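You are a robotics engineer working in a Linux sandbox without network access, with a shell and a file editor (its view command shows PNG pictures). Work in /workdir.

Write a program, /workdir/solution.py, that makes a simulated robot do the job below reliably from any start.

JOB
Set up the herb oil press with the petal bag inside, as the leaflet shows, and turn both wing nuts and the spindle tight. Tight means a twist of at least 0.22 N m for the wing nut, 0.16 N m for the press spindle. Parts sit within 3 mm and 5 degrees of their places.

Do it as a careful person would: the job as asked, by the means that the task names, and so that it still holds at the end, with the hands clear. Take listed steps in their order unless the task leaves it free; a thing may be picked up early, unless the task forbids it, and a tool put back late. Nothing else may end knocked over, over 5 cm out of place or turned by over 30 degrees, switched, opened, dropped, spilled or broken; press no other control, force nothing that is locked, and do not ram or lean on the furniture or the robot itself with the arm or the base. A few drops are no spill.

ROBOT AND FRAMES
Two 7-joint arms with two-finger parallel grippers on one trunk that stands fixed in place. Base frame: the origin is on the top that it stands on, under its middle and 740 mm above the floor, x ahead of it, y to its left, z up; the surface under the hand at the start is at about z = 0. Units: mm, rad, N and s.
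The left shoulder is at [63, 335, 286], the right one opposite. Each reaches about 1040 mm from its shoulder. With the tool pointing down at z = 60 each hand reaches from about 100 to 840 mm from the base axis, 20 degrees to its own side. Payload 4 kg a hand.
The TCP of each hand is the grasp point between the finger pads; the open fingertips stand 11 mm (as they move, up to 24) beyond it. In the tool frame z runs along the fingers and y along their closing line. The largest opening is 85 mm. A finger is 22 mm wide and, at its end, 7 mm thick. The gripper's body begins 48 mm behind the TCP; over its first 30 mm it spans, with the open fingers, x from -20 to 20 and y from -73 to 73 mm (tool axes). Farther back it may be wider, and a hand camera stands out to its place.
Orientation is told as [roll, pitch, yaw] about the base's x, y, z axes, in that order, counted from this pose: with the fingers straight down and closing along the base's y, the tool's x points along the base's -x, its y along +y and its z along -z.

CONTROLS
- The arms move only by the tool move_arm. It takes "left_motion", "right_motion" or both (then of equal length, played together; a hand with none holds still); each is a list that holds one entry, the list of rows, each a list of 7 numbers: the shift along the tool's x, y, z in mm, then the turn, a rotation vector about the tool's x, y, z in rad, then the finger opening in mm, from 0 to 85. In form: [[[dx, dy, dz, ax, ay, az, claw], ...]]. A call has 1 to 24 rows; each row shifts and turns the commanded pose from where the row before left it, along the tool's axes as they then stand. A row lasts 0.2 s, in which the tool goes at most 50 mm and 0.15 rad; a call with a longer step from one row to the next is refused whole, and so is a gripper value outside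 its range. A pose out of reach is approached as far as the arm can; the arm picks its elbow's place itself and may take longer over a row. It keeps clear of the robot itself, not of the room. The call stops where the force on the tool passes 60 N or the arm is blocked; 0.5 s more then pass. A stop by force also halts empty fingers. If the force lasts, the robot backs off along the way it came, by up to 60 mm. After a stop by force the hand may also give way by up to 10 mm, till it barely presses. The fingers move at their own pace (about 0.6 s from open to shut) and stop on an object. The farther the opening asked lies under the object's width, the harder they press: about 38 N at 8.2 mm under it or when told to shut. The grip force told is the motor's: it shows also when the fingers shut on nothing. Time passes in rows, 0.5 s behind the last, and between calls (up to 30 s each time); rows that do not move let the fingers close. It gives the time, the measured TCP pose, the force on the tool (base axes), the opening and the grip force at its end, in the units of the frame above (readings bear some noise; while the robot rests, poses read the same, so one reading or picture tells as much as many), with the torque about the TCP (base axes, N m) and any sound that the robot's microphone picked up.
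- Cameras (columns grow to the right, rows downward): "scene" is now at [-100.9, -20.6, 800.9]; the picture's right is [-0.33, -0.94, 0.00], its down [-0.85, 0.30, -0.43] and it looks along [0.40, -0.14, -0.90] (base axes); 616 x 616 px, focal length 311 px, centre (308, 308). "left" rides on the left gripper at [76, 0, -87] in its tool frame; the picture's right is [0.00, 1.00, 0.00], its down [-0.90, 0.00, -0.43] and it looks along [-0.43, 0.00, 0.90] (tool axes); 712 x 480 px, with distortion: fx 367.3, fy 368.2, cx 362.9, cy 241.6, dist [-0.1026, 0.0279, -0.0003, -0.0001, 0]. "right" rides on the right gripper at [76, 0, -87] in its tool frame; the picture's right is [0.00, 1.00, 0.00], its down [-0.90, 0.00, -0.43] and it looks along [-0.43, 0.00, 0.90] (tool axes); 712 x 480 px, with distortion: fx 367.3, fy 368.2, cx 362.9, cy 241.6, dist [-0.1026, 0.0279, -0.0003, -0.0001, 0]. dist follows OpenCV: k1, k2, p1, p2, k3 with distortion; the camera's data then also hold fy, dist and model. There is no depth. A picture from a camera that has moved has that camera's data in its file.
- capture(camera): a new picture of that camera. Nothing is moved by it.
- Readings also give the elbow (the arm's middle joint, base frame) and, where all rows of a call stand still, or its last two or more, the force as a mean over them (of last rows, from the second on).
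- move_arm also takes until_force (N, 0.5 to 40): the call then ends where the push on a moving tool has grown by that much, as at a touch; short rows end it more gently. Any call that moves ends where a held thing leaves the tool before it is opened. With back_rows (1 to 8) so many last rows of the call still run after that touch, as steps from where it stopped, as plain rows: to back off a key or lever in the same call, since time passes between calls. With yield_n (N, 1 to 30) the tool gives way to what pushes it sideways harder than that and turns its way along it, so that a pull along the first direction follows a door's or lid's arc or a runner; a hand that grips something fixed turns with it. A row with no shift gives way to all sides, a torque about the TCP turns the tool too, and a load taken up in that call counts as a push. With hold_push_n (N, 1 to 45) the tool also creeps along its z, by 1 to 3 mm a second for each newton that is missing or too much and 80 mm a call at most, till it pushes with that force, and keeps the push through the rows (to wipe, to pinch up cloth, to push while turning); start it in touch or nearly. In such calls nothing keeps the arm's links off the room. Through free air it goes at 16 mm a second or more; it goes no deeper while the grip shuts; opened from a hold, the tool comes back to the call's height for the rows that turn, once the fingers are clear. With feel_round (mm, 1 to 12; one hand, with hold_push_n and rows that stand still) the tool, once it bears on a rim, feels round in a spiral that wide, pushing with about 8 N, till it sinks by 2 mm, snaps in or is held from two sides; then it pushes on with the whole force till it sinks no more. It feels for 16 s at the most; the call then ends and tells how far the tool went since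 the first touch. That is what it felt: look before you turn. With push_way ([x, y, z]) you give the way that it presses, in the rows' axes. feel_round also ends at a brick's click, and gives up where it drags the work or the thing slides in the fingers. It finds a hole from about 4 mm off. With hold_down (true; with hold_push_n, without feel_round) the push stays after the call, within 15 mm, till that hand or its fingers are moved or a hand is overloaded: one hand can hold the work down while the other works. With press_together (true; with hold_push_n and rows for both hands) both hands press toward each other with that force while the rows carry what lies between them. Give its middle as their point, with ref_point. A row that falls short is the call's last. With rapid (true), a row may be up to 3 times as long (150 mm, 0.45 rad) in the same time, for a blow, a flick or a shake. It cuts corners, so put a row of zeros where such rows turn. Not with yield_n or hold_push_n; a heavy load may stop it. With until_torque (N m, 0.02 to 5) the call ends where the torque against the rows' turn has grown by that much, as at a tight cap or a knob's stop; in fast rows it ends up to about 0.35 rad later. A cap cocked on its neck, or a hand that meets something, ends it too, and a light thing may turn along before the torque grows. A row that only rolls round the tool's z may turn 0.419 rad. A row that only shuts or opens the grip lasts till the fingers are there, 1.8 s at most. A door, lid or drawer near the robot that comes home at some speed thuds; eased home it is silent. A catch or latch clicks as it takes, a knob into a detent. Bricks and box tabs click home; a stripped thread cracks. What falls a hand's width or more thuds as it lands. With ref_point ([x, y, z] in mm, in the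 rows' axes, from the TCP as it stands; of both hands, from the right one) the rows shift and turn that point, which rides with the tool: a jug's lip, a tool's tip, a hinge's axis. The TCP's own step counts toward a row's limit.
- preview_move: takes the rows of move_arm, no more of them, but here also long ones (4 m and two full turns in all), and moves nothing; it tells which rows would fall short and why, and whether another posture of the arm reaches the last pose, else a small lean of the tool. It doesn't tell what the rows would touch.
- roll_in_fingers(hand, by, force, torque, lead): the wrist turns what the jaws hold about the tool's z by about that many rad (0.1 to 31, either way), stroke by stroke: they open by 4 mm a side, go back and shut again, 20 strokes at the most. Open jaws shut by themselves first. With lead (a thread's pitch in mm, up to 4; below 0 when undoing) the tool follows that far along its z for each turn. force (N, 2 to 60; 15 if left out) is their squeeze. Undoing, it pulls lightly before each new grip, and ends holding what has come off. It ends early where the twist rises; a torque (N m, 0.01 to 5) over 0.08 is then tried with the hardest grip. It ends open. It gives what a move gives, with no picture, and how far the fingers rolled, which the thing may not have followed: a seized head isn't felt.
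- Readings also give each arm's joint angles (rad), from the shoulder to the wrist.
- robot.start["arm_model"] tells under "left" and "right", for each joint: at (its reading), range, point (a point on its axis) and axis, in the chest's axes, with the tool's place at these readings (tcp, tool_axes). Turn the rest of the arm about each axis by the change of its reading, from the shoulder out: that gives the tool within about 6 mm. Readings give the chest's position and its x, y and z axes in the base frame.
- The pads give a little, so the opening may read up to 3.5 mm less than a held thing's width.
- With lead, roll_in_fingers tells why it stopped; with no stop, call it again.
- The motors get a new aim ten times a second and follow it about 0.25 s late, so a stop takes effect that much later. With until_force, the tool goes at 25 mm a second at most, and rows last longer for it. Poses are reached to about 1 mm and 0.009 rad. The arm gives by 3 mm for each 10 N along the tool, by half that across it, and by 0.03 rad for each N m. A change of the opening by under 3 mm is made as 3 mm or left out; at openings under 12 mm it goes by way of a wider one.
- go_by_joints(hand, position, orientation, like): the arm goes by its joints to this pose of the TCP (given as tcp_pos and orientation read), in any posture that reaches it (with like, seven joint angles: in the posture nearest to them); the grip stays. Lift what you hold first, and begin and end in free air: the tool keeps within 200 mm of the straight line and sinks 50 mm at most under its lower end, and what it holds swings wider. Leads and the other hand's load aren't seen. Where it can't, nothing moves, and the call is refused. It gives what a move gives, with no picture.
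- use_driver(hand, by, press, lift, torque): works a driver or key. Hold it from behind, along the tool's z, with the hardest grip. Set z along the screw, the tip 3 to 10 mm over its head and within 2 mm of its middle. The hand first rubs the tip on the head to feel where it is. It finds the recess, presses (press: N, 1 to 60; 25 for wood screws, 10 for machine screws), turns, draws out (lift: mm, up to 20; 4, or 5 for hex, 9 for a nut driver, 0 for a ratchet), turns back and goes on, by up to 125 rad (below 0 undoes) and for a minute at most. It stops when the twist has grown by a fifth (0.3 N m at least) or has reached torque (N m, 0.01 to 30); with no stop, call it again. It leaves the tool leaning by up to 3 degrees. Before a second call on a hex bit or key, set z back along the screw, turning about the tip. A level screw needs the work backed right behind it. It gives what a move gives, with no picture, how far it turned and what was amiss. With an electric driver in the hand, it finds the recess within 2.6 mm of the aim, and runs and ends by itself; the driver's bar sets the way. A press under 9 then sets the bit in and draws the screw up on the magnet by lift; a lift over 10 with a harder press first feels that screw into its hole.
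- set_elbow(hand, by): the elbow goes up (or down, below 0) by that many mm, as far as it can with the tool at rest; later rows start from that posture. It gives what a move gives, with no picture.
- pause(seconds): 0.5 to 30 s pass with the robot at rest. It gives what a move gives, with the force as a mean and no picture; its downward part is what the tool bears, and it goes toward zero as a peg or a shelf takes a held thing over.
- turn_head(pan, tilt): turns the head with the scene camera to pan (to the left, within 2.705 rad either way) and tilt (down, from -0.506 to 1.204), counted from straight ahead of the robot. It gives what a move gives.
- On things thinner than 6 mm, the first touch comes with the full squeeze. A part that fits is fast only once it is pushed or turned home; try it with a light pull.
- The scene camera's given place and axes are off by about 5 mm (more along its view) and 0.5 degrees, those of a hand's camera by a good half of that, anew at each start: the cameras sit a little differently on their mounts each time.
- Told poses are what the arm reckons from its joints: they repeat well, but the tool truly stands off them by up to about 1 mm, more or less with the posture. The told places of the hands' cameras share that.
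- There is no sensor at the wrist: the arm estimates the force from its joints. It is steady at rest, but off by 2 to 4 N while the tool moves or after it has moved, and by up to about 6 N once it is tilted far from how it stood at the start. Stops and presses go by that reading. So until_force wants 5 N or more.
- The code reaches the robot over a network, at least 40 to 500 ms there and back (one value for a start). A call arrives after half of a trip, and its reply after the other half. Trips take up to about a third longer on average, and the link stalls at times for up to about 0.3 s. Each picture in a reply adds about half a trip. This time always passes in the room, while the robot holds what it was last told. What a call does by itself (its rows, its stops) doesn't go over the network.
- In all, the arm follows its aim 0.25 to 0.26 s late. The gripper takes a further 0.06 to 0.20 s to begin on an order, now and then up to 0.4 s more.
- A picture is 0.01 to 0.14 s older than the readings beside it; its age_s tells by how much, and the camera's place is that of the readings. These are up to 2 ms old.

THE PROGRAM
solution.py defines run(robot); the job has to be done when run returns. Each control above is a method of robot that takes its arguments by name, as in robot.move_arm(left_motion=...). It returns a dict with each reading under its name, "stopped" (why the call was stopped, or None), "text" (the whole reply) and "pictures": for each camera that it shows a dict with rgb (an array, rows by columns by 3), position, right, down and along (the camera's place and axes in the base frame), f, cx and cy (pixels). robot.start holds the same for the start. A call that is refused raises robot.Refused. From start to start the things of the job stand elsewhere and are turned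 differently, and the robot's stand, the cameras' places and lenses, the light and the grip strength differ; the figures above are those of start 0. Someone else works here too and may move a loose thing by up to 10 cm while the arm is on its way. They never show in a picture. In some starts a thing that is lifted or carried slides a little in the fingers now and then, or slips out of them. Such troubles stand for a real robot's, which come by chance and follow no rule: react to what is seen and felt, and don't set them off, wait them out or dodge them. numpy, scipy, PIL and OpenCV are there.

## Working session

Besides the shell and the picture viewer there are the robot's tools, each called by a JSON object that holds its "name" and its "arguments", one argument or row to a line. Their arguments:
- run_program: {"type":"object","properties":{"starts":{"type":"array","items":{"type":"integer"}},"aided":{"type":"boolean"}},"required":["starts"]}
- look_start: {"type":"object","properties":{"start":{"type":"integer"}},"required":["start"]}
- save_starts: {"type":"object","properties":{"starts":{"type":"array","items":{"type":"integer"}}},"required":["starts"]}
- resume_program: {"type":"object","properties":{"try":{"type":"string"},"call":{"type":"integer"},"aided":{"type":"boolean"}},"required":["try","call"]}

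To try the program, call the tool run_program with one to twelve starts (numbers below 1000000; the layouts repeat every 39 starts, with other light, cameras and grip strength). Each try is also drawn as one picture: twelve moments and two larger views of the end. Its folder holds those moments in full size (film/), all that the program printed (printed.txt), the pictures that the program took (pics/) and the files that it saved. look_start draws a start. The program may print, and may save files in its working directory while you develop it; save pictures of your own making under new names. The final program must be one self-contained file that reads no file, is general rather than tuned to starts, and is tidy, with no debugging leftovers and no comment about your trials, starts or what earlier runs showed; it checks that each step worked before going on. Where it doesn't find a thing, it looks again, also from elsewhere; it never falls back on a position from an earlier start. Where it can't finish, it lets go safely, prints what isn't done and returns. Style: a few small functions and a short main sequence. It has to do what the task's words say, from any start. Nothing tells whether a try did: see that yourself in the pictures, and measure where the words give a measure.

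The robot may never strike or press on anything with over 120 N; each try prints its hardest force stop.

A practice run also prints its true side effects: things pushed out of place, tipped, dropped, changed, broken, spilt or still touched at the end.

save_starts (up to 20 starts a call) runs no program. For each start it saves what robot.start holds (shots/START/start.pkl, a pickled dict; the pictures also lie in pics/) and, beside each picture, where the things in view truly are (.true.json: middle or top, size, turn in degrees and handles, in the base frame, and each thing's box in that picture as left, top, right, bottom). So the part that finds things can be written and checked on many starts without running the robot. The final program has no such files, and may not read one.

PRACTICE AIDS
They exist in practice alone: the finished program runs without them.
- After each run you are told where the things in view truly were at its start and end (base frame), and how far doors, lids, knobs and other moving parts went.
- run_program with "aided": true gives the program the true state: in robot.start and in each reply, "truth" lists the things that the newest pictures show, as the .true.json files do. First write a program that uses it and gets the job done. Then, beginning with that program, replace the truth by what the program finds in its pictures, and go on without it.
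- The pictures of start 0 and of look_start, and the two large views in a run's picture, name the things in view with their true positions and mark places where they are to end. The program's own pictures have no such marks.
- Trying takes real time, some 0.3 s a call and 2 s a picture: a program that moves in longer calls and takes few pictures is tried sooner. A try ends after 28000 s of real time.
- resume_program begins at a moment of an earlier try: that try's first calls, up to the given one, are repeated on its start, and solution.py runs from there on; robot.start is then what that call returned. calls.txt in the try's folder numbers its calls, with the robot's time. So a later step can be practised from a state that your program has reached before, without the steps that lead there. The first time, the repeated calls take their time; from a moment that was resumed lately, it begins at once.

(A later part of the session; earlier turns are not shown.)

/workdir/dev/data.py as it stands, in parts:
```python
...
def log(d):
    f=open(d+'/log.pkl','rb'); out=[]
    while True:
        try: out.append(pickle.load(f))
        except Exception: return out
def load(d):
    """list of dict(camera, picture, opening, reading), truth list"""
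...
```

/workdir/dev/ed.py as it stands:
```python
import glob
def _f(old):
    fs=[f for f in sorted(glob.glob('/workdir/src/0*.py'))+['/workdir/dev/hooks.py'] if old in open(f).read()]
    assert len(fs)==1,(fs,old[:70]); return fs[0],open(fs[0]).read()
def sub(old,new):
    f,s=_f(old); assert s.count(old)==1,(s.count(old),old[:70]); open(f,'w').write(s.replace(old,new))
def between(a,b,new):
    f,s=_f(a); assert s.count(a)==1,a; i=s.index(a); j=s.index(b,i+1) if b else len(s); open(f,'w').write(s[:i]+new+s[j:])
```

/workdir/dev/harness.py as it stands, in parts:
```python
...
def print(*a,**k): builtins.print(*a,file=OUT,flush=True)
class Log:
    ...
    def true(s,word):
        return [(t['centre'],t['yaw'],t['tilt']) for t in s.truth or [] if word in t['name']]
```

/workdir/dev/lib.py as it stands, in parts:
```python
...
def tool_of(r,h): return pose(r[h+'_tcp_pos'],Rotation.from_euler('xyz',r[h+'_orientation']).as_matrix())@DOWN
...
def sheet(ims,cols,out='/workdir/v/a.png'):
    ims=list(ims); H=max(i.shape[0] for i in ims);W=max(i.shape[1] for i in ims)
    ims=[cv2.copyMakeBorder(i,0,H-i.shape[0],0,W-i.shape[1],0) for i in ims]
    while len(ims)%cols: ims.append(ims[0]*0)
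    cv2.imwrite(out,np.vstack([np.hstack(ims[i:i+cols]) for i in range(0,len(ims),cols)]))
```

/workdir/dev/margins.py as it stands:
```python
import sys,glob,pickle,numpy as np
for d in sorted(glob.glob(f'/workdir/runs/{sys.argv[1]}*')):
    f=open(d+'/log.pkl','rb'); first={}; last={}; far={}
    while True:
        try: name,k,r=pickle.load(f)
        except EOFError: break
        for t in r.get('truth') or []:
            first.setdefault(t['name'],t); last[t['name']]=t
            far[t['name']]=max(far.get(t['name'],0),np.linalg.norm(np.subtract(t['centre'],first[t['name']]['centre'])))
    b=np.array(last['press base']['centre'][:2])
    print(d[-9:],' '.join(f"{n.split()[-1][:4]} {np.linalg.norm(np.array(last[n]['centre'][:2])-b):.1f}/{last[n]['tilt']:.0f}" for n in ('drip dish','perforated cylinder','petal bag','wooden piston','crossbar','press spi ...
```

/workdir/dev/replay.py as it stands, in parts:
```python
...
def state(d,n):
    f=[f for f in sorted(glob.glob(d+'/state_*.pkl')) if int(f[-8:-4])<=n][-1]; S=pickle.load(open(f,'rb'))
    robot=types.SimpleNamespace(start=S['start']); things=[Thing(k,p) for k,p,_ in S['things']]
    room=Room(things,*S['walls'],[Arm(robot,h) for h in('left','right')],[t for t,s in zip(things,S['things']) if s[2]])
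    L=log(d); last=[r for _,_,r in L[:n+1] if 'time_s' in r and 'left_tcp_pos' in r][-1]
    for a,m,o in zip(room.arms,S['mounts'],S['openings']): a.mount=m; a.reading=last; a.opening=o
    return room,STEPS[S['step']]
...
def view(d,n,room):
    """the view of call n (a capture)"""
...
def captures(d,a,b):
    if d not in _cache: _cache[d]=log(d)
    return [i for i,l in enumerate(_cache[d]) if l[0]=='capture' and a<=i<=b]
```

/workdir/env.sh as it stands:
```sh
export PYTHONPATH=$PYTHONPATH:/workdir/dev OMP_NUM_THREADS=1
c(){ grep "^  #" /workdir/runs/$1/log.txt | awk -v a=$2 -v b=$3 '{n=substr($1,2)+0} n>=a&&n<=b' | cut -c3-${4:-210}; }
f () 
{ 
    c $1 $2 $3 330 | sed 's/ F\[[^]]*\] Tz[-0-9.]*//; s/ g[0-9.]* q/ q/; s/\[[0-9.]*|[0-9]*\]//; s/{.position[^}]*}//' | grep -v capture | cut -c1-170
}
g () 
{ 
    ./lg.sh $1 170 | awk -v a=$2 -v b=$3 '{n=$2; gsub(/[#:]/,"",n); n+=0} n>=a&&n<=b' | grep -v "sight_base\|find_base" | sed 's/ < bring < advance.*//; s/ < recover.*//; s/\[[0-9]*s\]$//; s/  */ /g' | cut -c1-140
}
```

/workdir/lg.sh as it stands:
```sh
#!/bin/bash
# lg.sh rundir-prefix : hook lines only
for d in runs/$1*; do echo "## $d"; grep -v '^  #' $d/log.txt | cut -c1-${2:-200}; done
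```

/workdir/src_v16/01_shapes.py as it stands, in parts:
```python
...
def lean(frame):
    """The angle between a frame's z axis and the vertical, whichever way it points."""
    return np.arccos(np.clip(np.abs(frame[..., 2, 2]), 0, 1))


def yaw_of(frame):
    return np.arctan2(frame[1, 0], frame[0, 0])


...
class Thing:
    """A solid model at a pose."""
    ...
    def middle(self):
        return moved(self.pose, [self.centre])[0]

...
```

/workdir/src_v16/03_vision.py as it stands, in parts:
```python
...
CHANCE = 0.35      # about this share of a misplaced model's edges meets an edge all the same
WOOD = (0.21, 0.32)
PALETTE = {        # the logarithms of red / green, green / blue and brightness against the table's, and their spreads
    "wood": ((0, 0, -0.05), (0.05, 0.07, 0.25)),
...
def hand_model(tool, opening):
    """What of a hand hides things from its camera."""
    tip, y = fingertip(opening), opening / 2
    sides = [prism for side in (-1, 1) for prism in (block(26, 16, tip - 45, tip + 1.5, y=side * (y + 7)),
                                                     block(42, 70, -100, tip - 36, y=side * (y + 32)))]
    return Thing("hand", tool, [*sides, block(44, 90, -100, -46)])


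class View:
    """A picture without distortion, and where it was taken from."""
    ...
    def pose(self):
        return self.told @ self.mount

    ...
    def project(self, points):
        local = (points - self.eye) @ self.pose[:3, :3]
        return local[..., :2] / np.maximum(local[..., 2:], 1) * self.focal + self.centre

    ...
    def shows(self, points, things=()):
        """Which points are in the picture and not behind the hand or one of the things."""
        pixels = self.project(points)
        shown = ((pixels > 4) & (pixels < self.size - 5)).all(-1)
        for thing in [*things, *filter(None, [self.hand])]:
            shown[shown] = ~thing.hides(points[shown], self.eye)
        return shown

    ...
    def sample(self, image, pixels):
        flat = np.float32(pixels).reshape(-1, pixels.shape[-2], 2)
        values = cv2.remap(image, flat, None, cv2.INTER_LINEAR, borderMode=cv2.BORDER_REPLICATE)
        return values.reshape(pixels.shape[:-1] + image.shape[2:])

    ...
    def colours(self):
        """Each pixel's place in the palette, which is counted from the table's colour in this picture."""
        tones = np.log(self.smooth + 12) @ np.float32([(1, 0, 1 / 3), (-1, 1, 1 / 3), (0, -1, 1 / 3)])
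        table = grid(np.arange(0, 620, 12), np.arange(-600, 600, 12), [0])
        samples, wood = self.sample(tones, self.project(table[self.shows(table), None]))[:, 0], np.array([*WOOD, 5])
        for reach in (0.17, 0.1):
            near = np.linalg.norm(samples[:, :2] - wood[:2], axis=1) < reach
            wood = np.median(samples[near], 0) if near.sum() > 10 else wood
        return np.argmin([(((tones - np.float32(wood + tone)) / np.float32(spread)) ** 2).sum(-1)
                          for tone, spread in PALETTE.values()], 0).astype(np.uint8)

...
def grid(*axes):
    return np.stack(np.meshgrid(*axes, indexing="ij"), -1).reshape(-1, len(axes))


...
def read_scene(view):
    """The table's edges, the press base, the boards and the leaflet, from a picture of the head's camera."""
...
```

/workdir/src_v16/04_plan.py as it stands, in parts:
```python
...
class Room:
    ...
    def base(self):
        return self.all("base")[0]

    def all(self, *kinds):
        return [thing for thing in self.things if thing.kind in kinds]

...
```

```bash
cd /workdir && . ./env.sh; for d in runs/047_*; do r=${d#runs/}; echo -n "${r#*start} [$(grep -c 'leant on' $d/log.txt)]: "; ./lg.sh $r 170 | awk '/^ *next_move/{m=substr($3,1,3)":"$4$5} /^ *pick /{if(m!~/fit/)printf "%s ",m} /TROUBLE/{printf "! "}'; echo; done; g 047_start5005 330 530 | head -60
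```

```text
4995 [0]: nut:shift39 nut:stand26 spi:stand13 
4998 [0]: nut:stand26 nut:shift39 nut:stand23 spi:stand17 
5005 [21]: ! nut:stand23 ! nut:stand25 nut:shift33 ! ! ! ! ! ! ! ! ! ! ! ! 
5006 [0]: ! nut:stand26 nut:stand27 spi:stand22 
5013 [0]: sle:stand26 nut:shift32 nut:stand24 ! spi:stand14 
5019 [0]: nut:shift35 nut:stand24 nut:shift33 nut:stand31 spi:stand12 
5026 [0]: nut:shift32 nut:stand25 ! nut:stand27 spi:stand18 
5027 [0]: 
5028 [0]: nut:stand31 spi:stand20 
5029 [0]: nut:shift30 nut:stand22 nut:shift32 ! nut:shift32 nut:stand26 spi:stand22 
5030 [0]: bag:stand21 nut:shift32 nut:stand22 spi:shift28 spi:stand15 
5058 [0]: bag:stand17 nut:shift32 ! nut:stand29 ! nut:stand27 nut:shift32 nut:stand24 spi:stand12 
twist_rises #350 True calls 4 T 0.61 
turn_nut #351 calls 33 
confirm #353 [ 236. -219. 135.] err[-0.9 -1. -0.7] t0/0 local [-0.3 -0.2 0. ] 
carry_out #353 ==== nut done t=798.1 real=1022 
next_move #353 nut shift 32 right w18/34 tilt 24>24 to [ 507. -434. 9.] 
inspect #361 nut [ 330. -288. 10.] err[-0.7 -0.1 0.9] t88/90 moved 0.9 sup 0.85 
next_move #361 nut shift 33 right w18/34 tilt 11>11 to [ 507. -434. 9.] 
pick #369 op 19.1 [ 331. -288. 55.] err[-0.3 -0.3 1. ] t90/90 
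check_grasp #371 [ 511. -445. 40.] err[ 0.6 -0.1 0.7] t90/90 sup 0.66 SLID [ 0. 0. -0.] [-0. 0. 0.] 
lower #375 calls 4 off [-0.3 0.5 0.7] F[-0.2 -0.9 2.6] [ 510. -445. 9.] err[-0.3 -0.5 0.5] t90/90 
next_move #377 nut stand 23 right w41.5/57.5 tilt 45>45 to [ 570. -445. 0.] 
inspect #381 nut [ 509. -445. 11.] err[ 0.2 -1.4 1.8] t84/90 moved 1.6 sup 0.81 
next_move #381 nut stand 22 right w41.5/57.5 tilt 46>37 to [ 570. -445. 0.] 
TROUBLE #383: the right arm did not get through: stopped in row 12 (right hand): the arm was blocked; the commanded pose is now the measured
TROUBLE #388: the right arm did not get through: stopped in row 5 (right hand): the arm was blocked; the commanded pose is now the measured 
TROUBLE #418: the right arm did not get through: it fell short @ follow < travel < go < views_round < overview < look_again
look_again #453 spi[ 398 -579 17] nut[ 509 -445 11] 
next_move #453 nut stand 24 right w41.5/57.5 tilt 46>38 to [ 510. -445. 0.] 
inspect #457 nut [ 509. -445. 11.] err[ 0.3 -0.8 1.7] t91/90 moved 0.5 sup 0.83 
next_move #457 nut stand 26 right w41.5/57.5 tilt 46>45 to [ 570. -445. 0.] 
TROUBLE #459: the right arm did not get through: stopped in row 12 (right hand): the arm was blocked; the commanded pose is now the measured
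TROUBLE #464: the right arm did not get through: stopped in row 2 (right hand): the force on the tool passed its limit at 60 N (the readings
TROUBLE #469: the right arm did not get through: stopped in row 3 (right hand): the arm was blocked; the commanded pose is now the measured 
TROUBLE #474: the right arm did not get through: stopped in row 2 (right hand): the arm was blocked; the commanded pose is now the measured 
TROUBLE #479: the right arm did not get through: stopped in row 2 (right hand): the arm was blocked; the commanded pose is now the measured 
TROUBLE #484: the right arm did not get through: stopped in row 3 (right hand): the arm was blocked; the commanded pose is now the measured 
TROUBLE #513: the right arm did not get through: it fell short @ follow < travel < go < views_round < overview < look_again
```

```bash
cd /workdir && . ./env.sh && python dev/margins.py 047 | cut -c1-200; for r in 5005 5026; do grep -n "force on the tool\|passed 60\|stops so far" runs/047_start$r/log.txt | head -1 | cut -c1-420; done
```

```text
start4995 dish 1.0/0 cyli 0.0/0 bag 0.0/0 pist 1.0/0 cros 1.0/0 spin 1.0/0 | moved presb 0 screb 0 dishb 0 presl 0
start4998 dish 1.4/0 cyli 1.0/0 bag 1.0/0 pist 2.2/0 cros 1.0/0 spin 1.0/0 | moved presb 0 screb 1 dishb 1 presl 0
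start5005 dish 1.0/0 cyli 1.4/0 bag 0.0/0 pist 3.2/0 cros 1.4/0 spin 460.7/75 | moved presb 0 screb 1 dishb 0 presl 0
start5006 dish 1.4/0 cyli 0.0/0 bag 1.4/0 pist 1.0/0 cros 1.0/0 spin 1.0/0 | moved presb 0 screb 1 dishb 0 presl 0
start5013 dish 1.4/0 cyli 2.2/0 bag 1.0/0 pist 2.2/0 cros 1.0/0 spin 1.0/0 | moved presb 0 screb 1 dishb 0 presl 0
start5019 dish 1.4/0 cyli 1.0/0 bag 1.4/180 pist 1.4/0 cros 1.0/0 spin 1.0/0 | moved presb 1 screb 1 dishb 0 presl 0
start5026 dish 1.0/0 cyli 1.0/0 bag 1.0/0 pist 1.0/0 cros 1.0/0 spin 1.0/0 | moved presb 0 screb 0 dishb 14 presl 0
start5027 dish 1.0/0 cyli 1.4/0 bag 0.0/0 pist 1.4/0 cros 0.0/0 spin 0.0/0 | moved presb 0 screb 0 dishb 0 presl 0
start5028 dish 1.4/0 cyli 0.0/0 bag 1.4/0 pist 1.0/0 cros 1.4/0 spin 1.4/0 | moved presb 0 screb 1 dishb 0 presl 0
start5029 dish 0.0/0 cyli 0.0/0 bag 1.0/0 pist 0.0/0 cros 0.0/0 spin 0.0/0 | moved presb 0 screb 1 dishb 1 presl 0
start5030 dish 1.4/0 cyli 1.0/0 bag 0.0/180 pist 2.0/0 cros 1.0/0 spin 1.0/0 | moved presb 0 screb 0 dishb 1 presl 0
start5058 dish 0.0/0 cyli 1.0/0 bag 2.2/180 pist 2.0/0 cros 0.0/0 spin 0.0/0 | moved presb 0 screb 1 dishb 1 presl 0
67:  #60 t138.5 r 6 {'until_force': 6} p[279.8,-155.5,52.1] o[-0.002,-0.133,-1.827] F[-1.2,1.0,1.1] Tz0.12 op0.0/4.4 g26.1 q[0.7,0.5,-0.0,2.3,0.2,0.5,0.4] stopped in row 6 (right hand): the force on the tool changed by as much as was asked; the commanded pose now lies on the row's line,as far along as the tool got  [1.9|219]
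86:  #79 t175.5 r 5 {'until_force': 6} p[281.3,-149.0,50.5] o[0.002,-0.002,-1.569] F[-0.3,-0.9,0.7] Tz0.24 op0.0/4.3 g21.5 q[0.4,0.5,-0.4,2.4,0.5,0.4,0.3] stopped in row 5 (right hand): the force on the tool changed by as much as was asked; the commanded pose now lies on the row's line,as far along as the tool got  [1.9|240]
```

```bash
cd /workdir && . ./env.sh && f 047_start5005 376 392; f 047_start5005 410 419;  f 047_start5005 457 470; grep "^  #383\|^  #388\|^  #464" runs/047_start5005/log.txt | sed 's/.*stopped in/stopped in/' | cut -c1-500; python - <<'E'
from replay import *
room,_=state('runs/047_start5005',377); print(room.back,room.right,room.left,[(t.kind,t.middle.round(),np.degrees(yaw_of(t.pose)).round()) for t in room.all('leaflet','board')])
E
```

```text
#376 t871.7 r 1  p[512.3,-441.5,30.7] o[0.002,-0.192,-2.88] op28.0/27.9 q[-0.2,0.8,-0.0,1.6,0.1,0.9,0.4]   
#377 t872.8 r 3  p[520.7,-439.3,75.0] o[0.0,-0.192,-2.88] op28.0/27.9 q[-0.2,0.8,-0.0,1.5,0.1,1.0,0.4]   
#378 t876.1 r 2  p[498.9,-449.1,58.1] o[0.002,-0.004,-2.748] op85.0/85.1 q[-0.3,0.7,-0.1,1.8,0.1,0.7,0.5]   
#380 t880.5 r 18  p[513.9,-433.6,57.7] o[0.004,-0.006,1.178] op85.0/85.1 q[0.1,0.7,0.5,1.8,-0.5,0.8,-1.3]   
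#382 t885.9 r set_elbow {'by': 90.99} p[514.1,-434.2,58.0] o[0.002,-0.004,1.18] op/85.1 q[0.0,0.7,0.4,1.8,-0.4,0.7,-1.4]   
#383 t888.7 r 12  p[519.5,-489.6,84.3] o[0.019,-0.785,1.771] op57.5/57.2 q[-0.6,1.1,0.0,1.1,-0.5,1.6,-0.6] stopped in row 12 (right hand): the arm was blocked; the comman
#384 t889.5 l 1  p[464.5,332.5,449.4] o[0.0,0.0,3.142] op85.0/85.1 q[-0.1,0.2,-0.1,1.1,0.0,1.8,-0.0]  {'the right forearm leant on something,up to 5 N': '','stops so far'
#385 t890.3 l 1  p[464.5,332.5,449.5] o[0.0,0.0,3.142] op85.0/85.1 q[-0.1,0.2,-0.1,1.1,0.0,1.8,-0.0]  {'stops so far': 1} 
#386 t891.3 r 1  p[519.5,-489.5,84.2] o[0.021,-0.784,1.77] op65.2/65.1 q[-0.6,1.1,0.0,1.1,-0.5,1.6,-0.6]  {'stops so far': 1} 
#387 t892.4 r 3  p[520.4,-487.3,92.6] o[0.03,-0.799,1.778] op65.2/65.1 q[-0.6,1.1,0.0,1.1,-0.5,1.6,-0.6] stopped in row 3 (right hand): the arm was blocked (forearm on so
#388 t894.1 r 17  p[520.6,-486.0,205.2] o[0.026,-0.793,1.78] op85.0/85.1 q[-0.6,0.9,-0.0,1.0,-0.5,1.8,-0.7] stopped in row 5 (right hand): the arm was blocked; the comman
#389 t894.9 l 1  p[464.5,332.5,449.5] o[0.0,0.0,3.142] op85.0/85.1 q[-0.1,0.2,-0.1,1.1,0.0,1.8,-0.0]  {'stops so far': 3} 
#390 t895.7 l 1  p[464.5,332.5,449.4] o[0.0,0.0,3.142] op85.0/85.1 q[-0.1,0.2,-0.1,1.1,0.0,1.8,-0.0]  {'stops so far': 3} 
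#391 t896.4 r 1  p[520.7,-485.9,205.0] o[0.026,-0.794,1.782] op85.0/85.1 q[-0.6,0.9,-0.0,1.0,-0.5,1.8,-0.7]  {'stops so far': 3} 
#392 t897.2 r 1  p[520.7,-485.9,205.0] o[0.026,-0.794,1.782] op85.0/85.1 q[-0.6,0.9,-0.0,1.0,-0.5,1.8,-0.7]  {'stops so far': 3} 
#410 t939.7 r 16  p[311.3,-368.7,313.0] o[0.002,-0.007,-1.377] op85.0/85.1 q[0.2,-0.1,0.3,2.0,0.0,1.3,1.8]  {'stops so far': 3} 
#412 t945.3 r 24  p[446.3,-481.5,320.6] o[0.003,-0.002,1.664] op85.0/85.1 q[0.1,0.3,0.6,1.5,-0.2,1.4,-0.9]  {'stops so far': 3} 
#413 t946.9 r 5  p[467.8,-513.4,315.5] o[0.003,0.002,0.993] op85.0/85.1 q[0.1,0.4,0.8,1.4,-0.3,1.4,-1.5]  {'stops so far': 3} 
#414 t947.9 r set_elbow {'by': 76.22} p[467.4,-513.5,315.7] o[0.002,0.002,0.996] op/85.1 q[0.1,0.4,0.7,1.4,-0.2,1.4,-1.5]  {'stops so far': 3} 
#415 t948.9 r 2  p[476.0,-525.7,313.8] o[-0.003,-0.005,0.724] op85.0/85.1 q[0.1,0.4,0.8,1.4,-0.3,1.4,-1.7]  {'stops so far': 3} 
#417 t950.4 r set_elbow {'by': 80.6} p[476.0,-525.8,313.5] o[-0.002,-0.003,0.726] op/85.1 q[-0.1,0.4,0.5,1.4,-0.2,1.4,-1.8]  {'stops so far': 3} 
#418 t954.2 r 16  p[563.7,-522.8,309.8] o[-0.056,0.049,2.732] op85.0/85.1 q[-0.4,0.5,0.0,1.1,-0.1,1.4,0.0]  {'stops so far': 3} 
#419 t955.0 l 1  p[464.6,333.7,448.9] o[0.0,-0.007,3.14] op85.0/85.1 q[-0.1,0.2,-0.2,1.1,0.0,1.8,-0.0]  {'stops so far': 3} 
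#458 t1054.7 r set_elbow {'by': 169.56} p[513.3,-435.0,58.4] o[0.002,0.001,1.178] op/85.1 q[-0.0,0.7,0.3,1.8,-0.3,0.7,-1.4]  {'stops so far': 3} 
#459 t1057.5 r 12  p[517.4,-487.8,85.1] o[0.021,-0.787,1.728] op57.5/57.2 q[-0.7,1.1,-0.0,1.1,-0.5,1.6,-0.6] stopped in row 12 (right hand): the arm was blocked; the comm
#460 t1058.3 l 1  p[464.6,332.0,450.3] o[-0.004,0.002,-3.142] op85.0/85.1 q[-0.2,0.2,-0.2,1.1,0.1,1.8,-0.0]  {'the right forearm leant on something,up to 10 N': '','stops
#461 t1059.1 l 1  p[464.6,332.0,450.3] o[-0.004,0.002,-3.142] op85.0/85.1 q[-0.2,0.2,-0.2,1.1,0.1,1.8,-0.0]  {'the right forearm leant on something,up to 9 N': '','stops 
#462 t1060.0 r 1  p[517.6,-487.3,85.5] o[0.021,-0.789,1.73] op65.2/65.1 q[-0.7,1.1,-0.0,1.1,-0.5,1.6,-0.6]  {'the right forearm leant on something,up to 13 N': '','stops 
#463 t1061.1 r 3  p[518.3,-485.6,89.4] o[0.026,-0.799,1.737] op65.2/65.1 q[-0.7,1.1,-0.0,1.1,-0.5,1.6,-0.6] stopped in row 3 (right hand): the arm was blocked; the comman
#464 t1062.3 r 17  p[515.3,-483.5,101.8] o[0.033,-0.81,1.729] op85.0/85.1 q[-0.7,1.1,-0.0,1.1,-0.5,1.6,-0.6] stopped in row 2 (right hand): the force on the tool passed i
#465 t1063.1 l 1  p[464.7,331.9,450.3] o[-0.003,0.002,3.141] op85.0/85.1 q[-0.2,0.2,-0.2,1.1,0.1,1.8,-0.0]  {'hardest press of base,trunk or arm so far': '36 N','stops so
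#466 t1063.9 l 1  p[464.7,331.9,450.3] o[-0.003,0.002,3.141] op85.0/85.1 q[-0.2,0.2,-0.2,1.1,0.1,1.8,-0.0]  {'hardest press of base,trunk or arm so far': '36 N','stops so
#467 t1064.7 r 1  p[515.8,-483.5,101.8] o[0.031,-0.808,1.731] op85.0/85.1 q[-0.7,1.1,-0.0,1.1,-0.5,1.6,-0.6]  {'hardest press of base,trunk or arm so far': '36 N','stops 
#468 t1065.7 r 3  p[517.6,-480.8,109.4] o[0.04,-0.822,1.74] op85.0/85.1 q[-0.7,1.1,-0.0,1.1,-0.5,1.7,-0.6] stopped in row 3 (right hand): the arm was blocked (forearm on 
#469 t1067.2 r 17  p[517.6,-480.2,146.9] o[0.04,-0.822,1.74] op85.0/85.1 q[-0.7,1.0,-0.0,1.1,-0.5,1.7,-0.7] stopped in row 3 (right hand): the arm was blocked; the comman
#470 t1068.0 l 1  p[464.6,331.9,450.3] o[-0.003,0.002,3.141] op85.0/85.1 q[-0.2,0.2,-0.2,1.1,0.1,1.8,-0.0]  {'hardest press of base,trunk or arm so far': '36 N','stops so
stopped in row 12 (right hand): the arm was blocked; the commanded pose is now the measured one {'the right forearm leant on something,up to 45 N': '','stops so far': 1} [1.9|1169]
stopped in row 5 (right hand): the arm was blocked; the commanded pose is now the measured one {'the right forearm leant on something,up to 42 N': '','stops so far': 3} [1.1|1173]
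stopped in row 2 (right hand): the force on the tool passed its limit at 60 N (the readings are from after the stop); the commanded pose is now the measured one {'the right forearm leant on something,up to 11 N': '','hardest press of base,trunk or arm so far': '36 N','stops so far': '6,the hardest at 60 N'} [1.0|1330]
871.0 -875.0 867.0 [('board', array([244., 144.,   4.]), np.float64(-7.0)), ('board', array([ 273., -428.,    4.]), np.float64(0.0)), ('leaflet', array([ 524., -139.,  132.]), np.float64(0.0))]
```

```bash
cd /workdir && . ./env.sh && cat > /tmp/w1.py <<'E'
from replay import *
d='runs/047_start5005'
room,_=state(d,377); ns=captures(d,0,14); print(ns)
v=view(d,ns[0],room)
cols=np.array([(60,120,200),(150,160,130),(255,255,255),(30,30,30),(30,50,90),(40,140,40),(0,220,255)],np.uint8)
sheet([v.smooth[...,::-1].astype('u1'),cols[v.colours]],2)
tones=np.log(v.smooth+12)@np.float32([(1,0,1/3),(-1,1,1/3),(0,-1,1/3)])
for name,p in dict(table=(100,-300,0),t2=(450,200,0),t3=(550,-600,0),wall=(720,-500,0),wall2=(800,200,0),rwall=(400,-820,0),left=(300,600,0),floor=(-150,-100,0)).items():
    px=v.project(np.array(p,float)).astype(int); print(name,px,tones[px[1]-2:px[1]+3,px[0]-2:px[0]+3].mean((0,1)) if (px>2).all() and (px<612).all() else None)
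E
python /tmp/w1.py; ls /tmp/*.py dev/*.py | tr '\n' ' '
```

```text
[8, 10, 12, 14]
table [400 366] [0.31 0.39 4.86]
t2 [255 275] [0.36 0.47 4.77]
t3 [456 255] [0.35 0.45 4.55]
wall [422 223] [0.22 0.25 4.5 ]
wall2 [262 210] [0.2  0.21 4.83]
rwall [525 286] [0.12 0.11 5.2 ]
left [139 310] [0.15 0.21 5.1 ]
floor [343 456] [0.28 0.36 5.08]
/tmp/a.py /tmp/col.py /tmp/crop.py /tmp/e1.py /tmp/e2.py /tmp/e3.py /tmp/e4.py /tmp/e5.py /tmp/e6.py /tmp/e7.py /tmp/e8.py /tmp/e9.py /tmp/ed1.py /tmp/ed13.py /tmp/g1.py /tmp/g2.py /tmp/g3.py /tmp/h1.py /tmp/h2.py /tmp/h3.py /tmp/h4.py /tmp/h5.py /tmp/lib_src.py /tmp/m1.py /tmp/m2.py /tmp/n1.py /tmp/n2.py /tmp/n3.py /tmp/n4.py /tmp/r1.py /tmp/t.py /tmp/t1.py /tmp/t10.py /tmp/t11.py /tmp/t12.py /tmp/t13.py /tmp/t14.py /tmp/t15.py /tmp/t16.py /tmp/t17.py /tmp/t18.py /tmp/t19.py /tmp/t2.py /tmp/t20.py /tmp/t21.py /tmp/t22.py /tmp/t23.py /tmp/t24.py /tmp/t25.py /tmp/t26.py /tmp/t27.py /tmp/t28.py /tmp/t29.py /tmp/t3.py /tmp/t30.py /tmp/t31.py /tmp/t32.py /tmp/t33.py /tmp/t34.py /tmp/t35.py /tmp/t4.py /tmp/t5.py /tmp/t6.py /tmp/t7.py /tmp/t8.py /tmp/t9.py /tmp/tidy.py /tmp/w1.py /tmp/w2.py /tmp/w3.py /tmp/w4.py dev/base0.py dev/caps.py dev/crop.py dev/data.py dev/dims.py dev/ed.py dev/elbow.py dev/elbows.py dev/exp1.py dev/exp2.py dev/exp3.py dev/exp4.py dev/geo.py dev/grasps.py dev/harness.py dev/hooks.py dev/kin0.py dev/lib.py dev/margins.py dev/mont.py dev/offline.py dev/replay.py dev/rerun.py dev/resume.py dev/same.py dev/survey.py dev/survey1.py dev/t10.py dev/t13.py dev/t8.py dev/track.py 
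```

View /workdir/v/a.png

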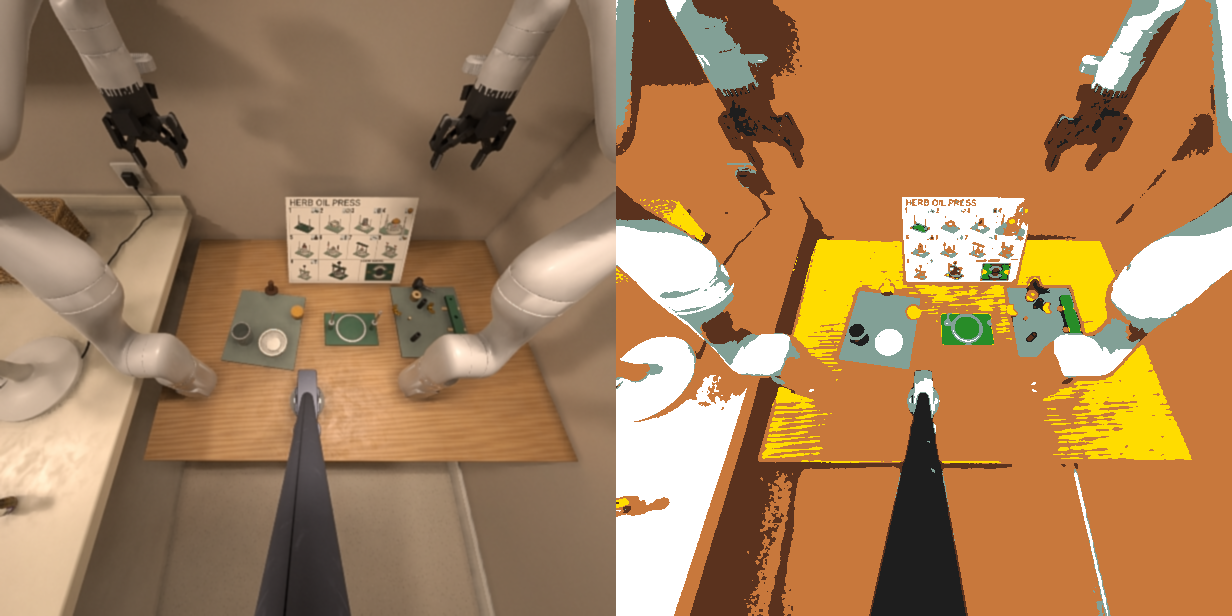

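```bash
cd /workdir && cat /tmp/w4.py | head -40; ls shots | wc -l; ls shots | tr '\n' ' '; ls shots/0 shots/0/pics 2>/dev/null; cat dev/data.py | head -40
```

```text
from lib import *
import json,os
out=[];seen=set()
for d in sorted(glob.glob('/workdir/runs/0[34]*'),reverse=True):
    st=d.split('start')[1]
    fs=[f for f in sorted(glob.glob(d+'/pics/*_scene.png')) if '/000_' not in f]
    if st in seen or not fs or int(os.path.basename(fs[0]).split('_')[0])>20: continue
    seen.add(st); p=json.load(open(fs[0][:-3]+'json')); p['rgb']=cv2.imread(fs[0])[...,::-1].copy()
    r=read_scene(View(p)); b=r.base.middle; by=round((b[1]-2)/50)*50+2
    out.append((int(st),r.back,r.right-by,r.left-by,b[0]-238,b[1]-by,p['f']))
out=np.array(out); np.set_printoptions(precision=0,suppress=True); print(len(out)); print(out.min(0)); print(np.median(out,0)); print(out.max(0))
39
0 1 10 11 12 13 14 15 16 17 18 19 2 20 21 22 23 24 25 26 27 28 29 3 30 31 32 33 34 35 36 37 38 4 5 6 7 8 9 shots/0:
pics
start.pkl

shots/0/pics:
000_left.json
000_left.png
000_left.true.json
000_right.json
000_right.png
000_right.true.json
000_scene.json
000_scene.png
000_scene.true.json
"""dev: loads a run's pictures and truth"""
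import glob,json,pickle,cv2,numpy as np
KIND={'press base':'base','drip dish':'dish','perforated cylinder':'cylinder','petal bag':'bag','wooden piston':'piston','crossbar':'crossbar','spacer sleeve':'sleeve','wing nut':'nut','press spindle':'spindle','press leaflet':'leaflet','screw board':'sboard','dish board':'dboard'}
def log(d):
    f=open(d+'/log.pkl','rb'); out=[]
    while True:
        try: out.append(pickle.load(f))
        except Exception: return out
def load(d):
    """list of dict(camera, picture, opening, reading), truth list"""
    L=log(d); files=[f for f in sorted(glob.glob(d+'/pics/*.png')) if '/000_' not in f]; shots=[]; truth={}; last=L[0][2]
    for name,k,r in L:
        for t in r.get('truth') or []:
            if t['name'] in KIND: truth[(t['name'],tuple(t['centre']))]=dict(t,kind=KIND[t['name']])
        if 'time_s' in r and name!='capture': last=r
        if name=='capture':
            p=dict(r['pictures'][k['camera']]); f=files[len(shots)]; p['rgb']=cv2.imread(f)[...,::-1].copy()
            shots.append(dict(camera=k['camera'],picture=p,reading=last,file=f,truth=r.get('truth')))
    return shots,list(truth.values())
def surveys(): return [d for d in sorted(glob.glob('/workdir/runs/01[89]_*')+glob.glob('/workdir/runs/020_*')) if len(glob.glob(d+'/pics/*.png'))>=18]
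```

{"name": "save_starts", "arguments": {
  "starts": [6000,6001,6002,6003,6004,6005,6006,6007,6008,6009,6010,6011,6012,6013,6014,6015,6016,6017,6018,6019]
}}

```text
shots/6000: start.pkl, pics/000_scene.true.json, pics/000_right.true.json, pics/000_left.true.json
shots/6001: start.pkl, pics/000_scene.true.json, pics/000_right.true.json, pics/000_left.true.json
shots/6002: start.pkl, pics/000_scene.true.json, pics/000_right.true.json, pics/000_left.true.json
shots/6003: start.pkl, pics/000_scene.true.json, pics/000_right.true.json, pics/000_left.true.json
shots/6004: start.pkl, pics/000_scene.true.json, pics/000_right.true.json, pics/000_left.true.json
shots/6005: start.pkl, pics/000_scene.true.json, pics/000_right.true.json, pics/000_left.true.json
shots/6006: start.pkl, pics/000_scene.true.json, pics/000_right.true.json, pics/000_left.true.json
shots/6007: start.pkl, pics/000_scene.true.json, pics/000_right.true.json, pics/000_left.true.json
shots/6008: start.pkl, pics/000_scene.true.json, pics/000_right.true.json, pics/000_left.true.json
shots/6009: start.pkl, pics/000_scene.true.json, pics/000_right.true.json, pics/000_left.true.json
shots/6010: start.pkl, pics/000_scene.true.json, pics/000_right.true.json, pics/000_left.true.json
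shots/6011: start.pkl, pics/000_scene.true.json, pics/000_right.true.json, pics/000_left.true.json
shots/6012: start.pkl, pics/000_scene.true.json, pics/000_right.true.json, pics/000_left.true.json
shots/6013: start.pkl, pics/000_scene.true.json, pics/000_right.true.json, pics/000_left.true.json
shots/6014: start.pkl, pics/000_scene.true.json, pics/000_right.true.json, pics/000_left.true.json
shots/6015: start.pkl, pics/000_scene.true.json, pics/000_right.true.json, pics/000_left.true.json
shots/6016: start.pkl, pics/000_scene.true.json, pics/000_right.true.json, pics/000_left.true.json
shots/6017: start.pkl, pics/000_scene.true.json, pics/000_right.true.json, pics/000_left.true.json
shots/6018: start.pkl, pics/000_scene.true.json, pics/000_right.true.json, pics/000_left.true.json
shots/6019: start.pkl, pics/000_scene.true.json, pics/000_right.true.json, pics/000_left.true.json
```

```bash
cd /workdir && . ./env.sh && cat > dev/heads.py <<'E'
"""dev: all head pictures taken with the arms at home"""
from lib import *
import json,os
def heads():
    seen=set()
    for d in sorted(glob.glob('/workdir/runs/0[3456]*'),reverse=True):
        st=d.split('start')[1]
        fs=[f for f in sorted(glob.glob(d+'/pics/*_scene.png')) if '/000_' not in f]
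        if st in seen or not fs or int(os.path.basename(fs[0]).split('_')[0])>20: continue
        seen.add(st); p=json.load(open(fs[0][:-3]+'json')); p['rgb']=cv2.imread(fs[0])[...,::-1].copy()
        T={t['name']:t for t in json.load(open(f'/workdir/shots/{int(st)%39}/pics/000_scene.true.json'))['things']} if 0 else None
        yield int(st),d,p
E
head -c 400 shots/0/pics/000_scene.true.json; echo; cat > /tmp/w5.py <<'E'
from heads import *
out=[]
for st,d,p in heads():
    v=View(p); tones=np.log(v.smooth+12)@np.float32([(1,0,1/3),(-1,1,1/3),(0,-1,1/3)])
    pts=grid(np.arange(60,160,6),np.r_[np.arange(-220,-70,6),np.arange(70,220,6)],[0]); s=v.sample(tones,v.project(pts[:,None]))[:,0]
    pts=grid(np.arange(0,620,12),np.arange(-600,600,12),[0]); a=v.sample(tones,v.project(pts[v.shows(pts),None]))[:,0]
    w=a[:,:2].sum(1); lo,hi=np.percentile(w,(70,90)); m=np.median(a[(w>lo)&(w<hi)],0); m0=m
    for reach in (0.1,0.1): m=np.median(a[np.linalg.norm(a[:,:2]-m[:2],axis=1)<reach],0)
    wood=np.array([*WOOD,5])
    for reach in (0.17,0.1):
        near=np.linalg.norm(a[:,:2]-wood[:2],axis=1)<reach; wood=np.median(a[near],0) if near.sum()>10 else wood
    out.append((st,*m,*(m0-m)[:2],*(wood-m)[:2]))
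out=np.array(out); print(len(out)); print(np.percentile(out,(0,5,50,95,100),axis=0)[:,1:])
print(out[np.argsort(-np.abs(out[:,6:]).sum(1))[:6]])
E
python /tmp/w5.py
```

```text
{"time_s": 0.0, "things": [{"name": "press base", "centre": [238.0, -148.0, 70.0], "size": [180.0, 120.0, 140.0], "yaw": -90.0, "tilt": 0, "foot_top_z": [0.0, 140.0], "box": [273, 278, 347, 340]}, {"name": "drip dish", "centre": [197.0, 63.0, 22.0], "size": [90.0, 90.0, 26.0], "yaw": -84.0, "tilt": 0, "foot_top_z": [9.0, 35.0], "box": [220, 329, 257, 364]}, {"name": "perforated cylinder", "centre"
110
[[ 0.15  0.27  4.53 -0.   -0.   -0.08 -0.13]
 [ 0.2   0.32  4.6  -0.   -0.   -0.   -0.  ]
 [ 0.25  0.37  4.79  0.    0.   -0.   -0.  ]
 [ 0.29  0.43  4.92  0.    0.   -0.   -0.  ]
 [ 0.34  0.46  5.1   0.01  0.01 -0.   -0.  ]]
[[5005.      0.34    0.45    4.72    0.      0.     -0.08   -0.13]
 [3006.      0.3     0.46    4.7     0.      0.     -0.02   -0.02]
 [  52.      0.31    0.43    5.     -0.     -0.     -0.01   -0.01]
 [3016.      0.31    0.41    4.78    0.      0.     -0.     -0.01]
 [3020.      0.28    0.43    4.87    0.      0.     -0.01   -0.  ]
 [2008.      0.25    0.41    4.89   -0.     -0.     -0.     -0.  ]]
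```

```bash
cd /workdir && . ./env.sh && cat > /tmp/w6.py <<'E'
from lib import *
import json,os
out=[]
for d in sorted(glob.glob('/workdir/runs/04[3457]*')):
    fs=sorted([f for f in glob.glob(d+'/pics/*.json') if '/000_' not in f and 'true' not in f and 'scene' not in f],key=lambda f:int(f.split('/')[-1].split('_')[0]))
    for f in fs:
        p=json.load(open(f))
        if not 395<p['position'][2]<405: continue
        p['rgb']=cv2.imread(f[:-4]+'png')[...,::-1].copy(); v=View(p)
        T=np.array([[0,1,0],[-.9,0,-.43],[-.43,0,.9]]).T; R=np.c_[p['right'],p['down'],p['along']]@np.linalg.inv(T); v.hand=hand_model(pose(np.array(p['position'])-R@[76,0,-87],R),85)
        tones=np.log(v.smooth+12)@np.float32([(1,0,1/3),(-1,1,1/3),(0,-1,1/3)])
        pts=grid(np.arange(0,620,12),np.arange(-600,600,12),[0]); a=v.sample(tones,v.project(pts[v.shows(pts),None]))[:,0]
        m=a[np.argsort(a[:,:2].sum(1))[int(.85*len(a))]]
        for reach in (0.1,0.1): near=np.linalg.norm(a[:,:2]-m[:2],axis=1)<reach; m=np.median(a[near],0)
        share=near.mean(); wood=np.array([*WOOD,5])
        for reach in (0.17,0.1):
            near=np.linalg.norm(a[:,:2]-wood[:2],axis=1)<reach; wood=np.median(a[near],0) if near.sum()>10 else wood
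        out.append((int(d.split('start')[1]),int(os.path.basename(f).split('_')[0]),len(a),share,*m,*(wood-m)))
out=np.array(out); print(len(out)); print(np.percentile(out,(0,1,5,50,95,99,100),axis=0)[:,2:])
print(out[np.argsort(-np.abs(out[:,7:9]).sum(1))[:8]]); print(out[np.argsort(out[:,3])[:4]])
E
python /tmp/w6.py
```

```text
1083
[[ 711.      0.03    0.13    0.21    4.28   -0.1    -0.03   -0.06]
 [1063.58    0.34    0.17    0.25    4.45   -0.01   -0.01   -0.01]
 [1489.1     0.4     0.18    0.3     4.6    -0.     -0.01   -0.  ]
 [2118.      0.51    0.23    0.37    4.85   -0.     -0.      0.  ]
 [2442.8     0.6     0.29    0.43    5.11   -0.     -0.      0.02]
 [2482.18    0.65    0.31    0.46    5.16    0.      0.      0.05]
 [2667.      0.71    0.33    0.48    5.34    0.01    0.03    0.23]]
[[5006.     55.   1933.      0.29    0.28    0.37    5.1    -0.1    -0.03    0.23]
 [3007.    456.   1796.      0.35    0.22    0.29    4.87   -0.01   -0.02    0.06]
 [4002.     56.   2149.      0.38    0.26    0.37    5.03   -0.01   -0.02    0.1 ]
 [4005.   1044.   2208.      0.23    0.26    0.37    4.63    0.      0.03    0.06]
 [5006.    210.   1960.      0.41    0.26    0.36    5.18   -0.02   -0.01    0.07]
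 [3005.    507.   1730.      0.38    0.22    0.39    4.82   -0.01   -0.02    0.03]
 [4001.     67.   1975.      0.03    0.24    0.41    4.88    0.01   -0.02   -0.06]
 [3016.    785.   1322.      0.46    0.2     0.33    4.89   -0.01   -0.02   -0.01]]
[[4001.     67.   1975.      0.03    0.24    0.41    4.88    0.01   -0.02   -0.06]
 [4005.   1044.   2208.      0.23    0.26    0.37    4.63    0.      0.03    0.06]
 [5006.     55.   1933.      0.29    0.28    0.37    5.1    -0.1    -0.03    0.23]
 [3005.    241.   1513.      0.32    0.24    0.41    4.62   -0.     -0.      0.01]]
```

```bash
cd /workdir && . ./env.sh && cat > /tmp/w7.py <<'E'
from heads import *
rng=np.random.default_rng(int(sys.argv[1])); out=[]; amp=float(sys.argv[2])
for st,d,p in heads():
    T={t['name']:np.array(t['centre']) for t in json.load(open(f'/workdir/shots/{st%39}/pics/000_scene.true.json'))['things']}
    g=np.exp(rng.choice((-1,1),3)*amp*np.array([1,0.3,1])+rng.uniform(-1,1)*2*amp); p['rgb']=np.clip(p['rgb']*g,0,255).astype('u1')
    try: r=read_scene(View(p))
    except Exception as e: print(st,'fail',e); continue
    b=T['press base']; by=round((b[1]-2)/50)*50+2; bx=100*(b[0]>300)
    bd=max([min(np.linalg.norm((t.middle-T[n])[:2]) for t in r.all('board')) for n in('screw board','dish board') if n in T],default=0)
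    out.append((st,r.back-648-bx,r.right-by+600,r.left-by-600,np.linalg.norm((r.base.middle-b)[:2]),bd,np.linalg.norm((r.all('leaflet')[0].middle-T['press leaflet'])[:2])))
out=np.array(out); np.set_printoptions(precision=0,suppress=True); print(len(out)); print(np.percentile(out,(0,5,50,95,100),axis=0)[:,1:])
print(out[(np.abs(out[:,1:4]).max(1)>40)|(out[:,4:].max(1)>35)])
E
python - <<'E'
from ed import *
sub('''WOOD = (0.21, 0.32)
''','')
between('''        samples, wood = self.sample(tones''','''        return np.argmin([(((tones''','''        samples = self.sample(tones, self.project(table[self.shows(table), None]))[:, 0]
        warmest = np.argsort(-samples[:, :2].sum(1))[:len(samples) // 4]      # no large surface is warmer than the wood
        wood = np.median(samples[warmest], 0)
        for _ in range(2):
            wood = np.median(samples[np.linalg.norm(samples[:, :2] - wood[:2], axis=1) < 0.1], 0)
''')
E
awk 'length>120' src/*.py; (python /tmp/w7.py 0 0 > /tmp/o0 2>&1 & python /tmp/w7.py 1 0.1 > /tmp/o1 2>&1; wait); cat /tmp/o0 /tmp/o1
```

```text
110
[[-32. -12. -32.   2.   0.   0.]
 [-24.  -4. -20.   2.   3.   3.]
 [ -8.  10.  -8.   7.   9.  12.]
 [  8.  24.   3.  15.  18.  35.]
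 [ 16.  32.  12.  18.  22.  54.]]
[[5026.  -16.   24.   -4.    7.   12.   43.]
 [5005.  -20.   16.   -8.   10.   10.   39.]
 [4002.   -4.   20.   -4.    7.    9.   54.]
 [3004.  -12.   14.  -10.    3.    5.   45.]]
110
[[-32. -12. -32.   2.   0.   0.]
 [-24.  -4. -20.   2.   3.   3.]
 [ -8.  10.  -8.   7.   9.  11.]
 [  8.  24.   4.  15.  18.  35.]
 [ 16.  32.  12.  18.  22.  54.]]
[[5026.  -16.   24.   -4.    7.   12.   43.]
 [5005.  -20.   16.   -8.   10.   10.   38.]
 [4002.   -4.   20.   -4.    7.    9.   54.]
 [4001.  -20.   20.   -4.   10.    9.   35.]
 [3020.   -4.   10.  -10.    6.    8.   47.]
 [3004.  -12.   14.  -10.    3.    5.   45.]]
```

```bash
cd /workdir && . ./env.sh && g 047_start5026 0 700 | grep -B4 -A4 "TROUBLE" | cut -c1-140; n=$(grep "^  #" runs/047_start5026/log.txt | grep -m1 "passed its limit" | awk '{print substr($1,2)}'); echo stop at $n; c 047_start5026 $((n-5)) $((n+2)) 250 | cut -c1-230; cat > /tmp/w8.py <<'E'
from replay import *
import json
out=[]
for d in sorted(glob.glob('runs/04[347]_*')):
    st=int(d.split('start')[1]); f=sorted(glob.glob(d+'/state_*.pkl'))[0]; S=pickle.load(open(f,'rb'))
    T={t['name']:t for t in json.load(open(f'/workdir/shots/{st%39}/pics/000_scene.true.json'))['things']}
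    b=T['press base']['centre']; by=round((b[1]-2)/50)*50+2; bx=100*(b[0]>300)
    l=[Thing(k,p) for k,p,_ in S['things'] if k=='leaflet'][0]
    out.append((st,S['walls'][0]-648-bx,S['walls'][1]-by+600,S['walls'][2]-by-600,*(l.middle-T['press leaflet']['centre'])[:2]))
out=np.array(out); np.set_printoptions(precision=0,suppress=True); print(np.percentile(out,(0,10,50,90,100),axis=0)[:,1:]); print(out[np.abs(out[:,4:]).max(1)>8])
E
python /tmp/w8.py
```

```text
next_move #359 nut stand 22 left w41.5/57.5 tilt 46>45 to [330. 52. 9.] 
inspect #369 nut [329. 52. 19.] err[-0.7 1.2 0.8] t88/90 moved 1.4 sup 0.81 
next_move #369 nut stand 25 left w41.5/57.5 tilt 43>45 to [330. 52. 9.] 
pick #382 op 36.5 [332. 51. 63.] err[21.5 16.1 44.9] t90/90 
TROUBLE #397: the nut has slipped out of the fingers @ check_grasp < set_down < make_move
look_again #460 spi[ 314 -390 24] nut[310 35 18] 
next_move #460 nut stand 26 left w41.5/57.5 tilt 47>45 to [330. 52. 9.] 
inspect #468 nut [311. 35. 20.] err[-0. -0. 1.8] t88/90 moved 1.6 sup 0.80 
next_move #468 nut stand 27 left w41.5/57.5 tilt 43>45 to [330. 52. 9.] 
stop at 381
#376 capture left  [1.0]
#377 t846.2 l 10 {'until_force': 8} p[340.2,64.1,33.2] o[-0.136,-0.775,-1.967] F[4.8,4.3,4.1] Tz0.05 op57.5/58.0 g1.5 q[0.1,0.9,-0.1,2.0,-0.9,0.8,-0.5]   [1.8|1086]
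#378 t847.2 l 1  p[340.8,63.3,32.8] o[-0.143,-0.771,-1.969] F[7.8,5.6,9.0] Tz0.1 op57.5/59.2 g3.3 q[0.1,0.9,-0.1,2.0,-0.9,0.8,-0.6]   [0.9|1087]
#379 t848.4 l 1  p[339.8,63.2,32.5] o[-0.133,-0.771,-1.974] F[9.6,5.1,10.4] Tz0.34 op57.5/60.0 g6.0 q[0.1,0.9,-0.1,2.0,-0.9,0.8,-0.5]   [0.9|1088]
#380 t850.0 l 1  p[339.3,63.2,32.0] o[-0.12,-0.768,-1.981] F[11.5,6.9,15.4] Tz0.43 op57.5/60.9 g7.0 q[0.1,0.9,-0.1,2.0,-0.9,0.8,-0.5]   [1.6|1090]
#381 t851.2 l 1  p[339.7,61.9,35.0] o[-0.122,-0.777,-1.983] F[0.2,-0.4,-0.2] Tz-0.03 op31.5/36.5 g0.2 q[0.1,0.9,-0.1,2.0,-0.9,0.8,-0.5] stopped in row 1 (left hand): the force on the tool passed its limit at 60 N (the readings are
#382 t852.9 l 4  p[340.3,62.3,80.2] o[-0.122,-0.773,-1.982] F[1.0,0.5,-0.8] Tz-0.13 op31.5/31.3 g0.0 q[0.1,0.8,-0.1,2.0,-0.8,0.9,-0.6]  {'stops so far': '1,the hardest at 60 N'} [1.2|1092]
#383 t854.8 l 4  p[341.0,62.9,121.5] o[0.126,-0.775,-2.354] F[3.1,0.9,1.8] Tz-0.16 op31.5/31.3 g0.0 q[0.1,0.7,-0.2,2.0,-0.8,1.0,-0.5]  {'stops so far': '1,the hardest at 60 N'} [1.0|1094]
[[ -12. -127.  -14.    0.   -2.]
 [ -12.    8.  -12.    1.   -1.]
 [ -10.   10.  -12.    2.    1.]
 [  -7.   12.  -10.    6.    2.]
 [ 223.   12.  415.    7.    4.]]
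[]
```

```bash
cd /workdir && . ./env.sh && cat > /tmp/p1.py <<'E'
from replay import *
import re
rows=[]
for d in sorted(glob.glob('runs/04[13467]_*')):
    L=log(d)
    for n,(name,a,r) in enumerate(L):
        if name=='move_arm' and a.get('until_force')==8 and L[n-1][0]=='capture':
            h='left' if 'left_motion' in a else 'right'; op=a[h+'_motion'][0][-1][6]
            k=n+1
            while k<len(L) and k<n+6 and L[k][0]=='move_arm' and h+'_motion' in L[k][1] and L[k][1][h+'_motion'][0][-1][6]==op: k+=1
            if k>=len(L)-1 or L[k][0]!='move_arm' or h+'_motion' not in L[k][1] or L[k][1][h+'_motion'][0][-1][6]>op: continue
            F=lambda i:np.array(L[i][2][h+'_force']); f0=F(n-2); t=tool_of(L[k][2],h)
            rows.append((int(d.split('start')[1]),k,h=='left',L[k][1][h+'_motion'][0][-1][6],np.degrees(lean(t)),(F(n)-f0)[2],(F(k-1)-f0)[2],(F(k)-f0)[2],np.linalg.norm(F(k)-f0),L[k][2][h+'_opening'],L[k+1][2][h+'_opening'],bool(L[k][2]['stopped'])))
R=np.array(rows); np.set_printoptions(precision=1,suppress=True)
for op in np.unique(R[:,3]):
    s=R[R[:,3]==op]; print(op,len(s),'before',np.percentile(s[:,6],(0,50,90,100)),'after',np.percentile(s[:,7],(0,50,90,100)))
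print('start call left op lean Fapp Fbefore Fafter |F| op op+1 stop')
for r in R[(R[:,6]>5.5)|(R[:,8]>22)|(R[:,11]>0)]: print(' '.join(f'{x:.0f}' if i<5 else f'{x:.1f}' for i,x in enumerate(r)))
E
python /tmp/p1.py
```

```text
0.0 26 before [-2.   0.5  1.4  1.8] after [-2.1  0.7  1.4  2.9]
2.0 2 before [1.1 1.3 1.5 1.5] after [1.  1.3 1.5 1.6]
8.0 122 before [-2.7  0.3  1.6  4.9] after [-2.8  0.5  1.7  9. ]
10.0 30 before [-2.4  0.4  1.6  3.8] after [-2.4  0.4  1.4  4.1]
20.0 27 before [-2.6  0.   1.3  2.7] after [-2.7  0.   1.4  3. ]
31.5 45 before [-2.4  0.   5.2 15.6] after [-2.6  1.9  5.3 22.5]
35.0 49 before [-2.4  0.1  1.4  2.7] after [-2.5  0.5  2.2  3.6]
40.0 29 before [-1.4  0.9  2.5  3.6] after [-1.9  0.6  2.3  3.4]
48.0 26 before [-2.   0.1  1.4  2.1] after [-2.2  0.1  1.3  2.2]
start call left op lean Fapp Fbefore Fafter |F| op op+1 stop
3013 400 1 32 46 5.2 15.6 22.5 22.7 37.3 31.7 0.0
3015 393 0 32 35 3.9 6.7 4.0 4.9 42.5 42.5 0.0
5026 381 1 32 45 3.3 14.6 -1.0 1.5 36.5 31.3 1.0
5058 331 1 32 26 4.8 15.5 21.5 23.6 33.6 31.6 0.0
```

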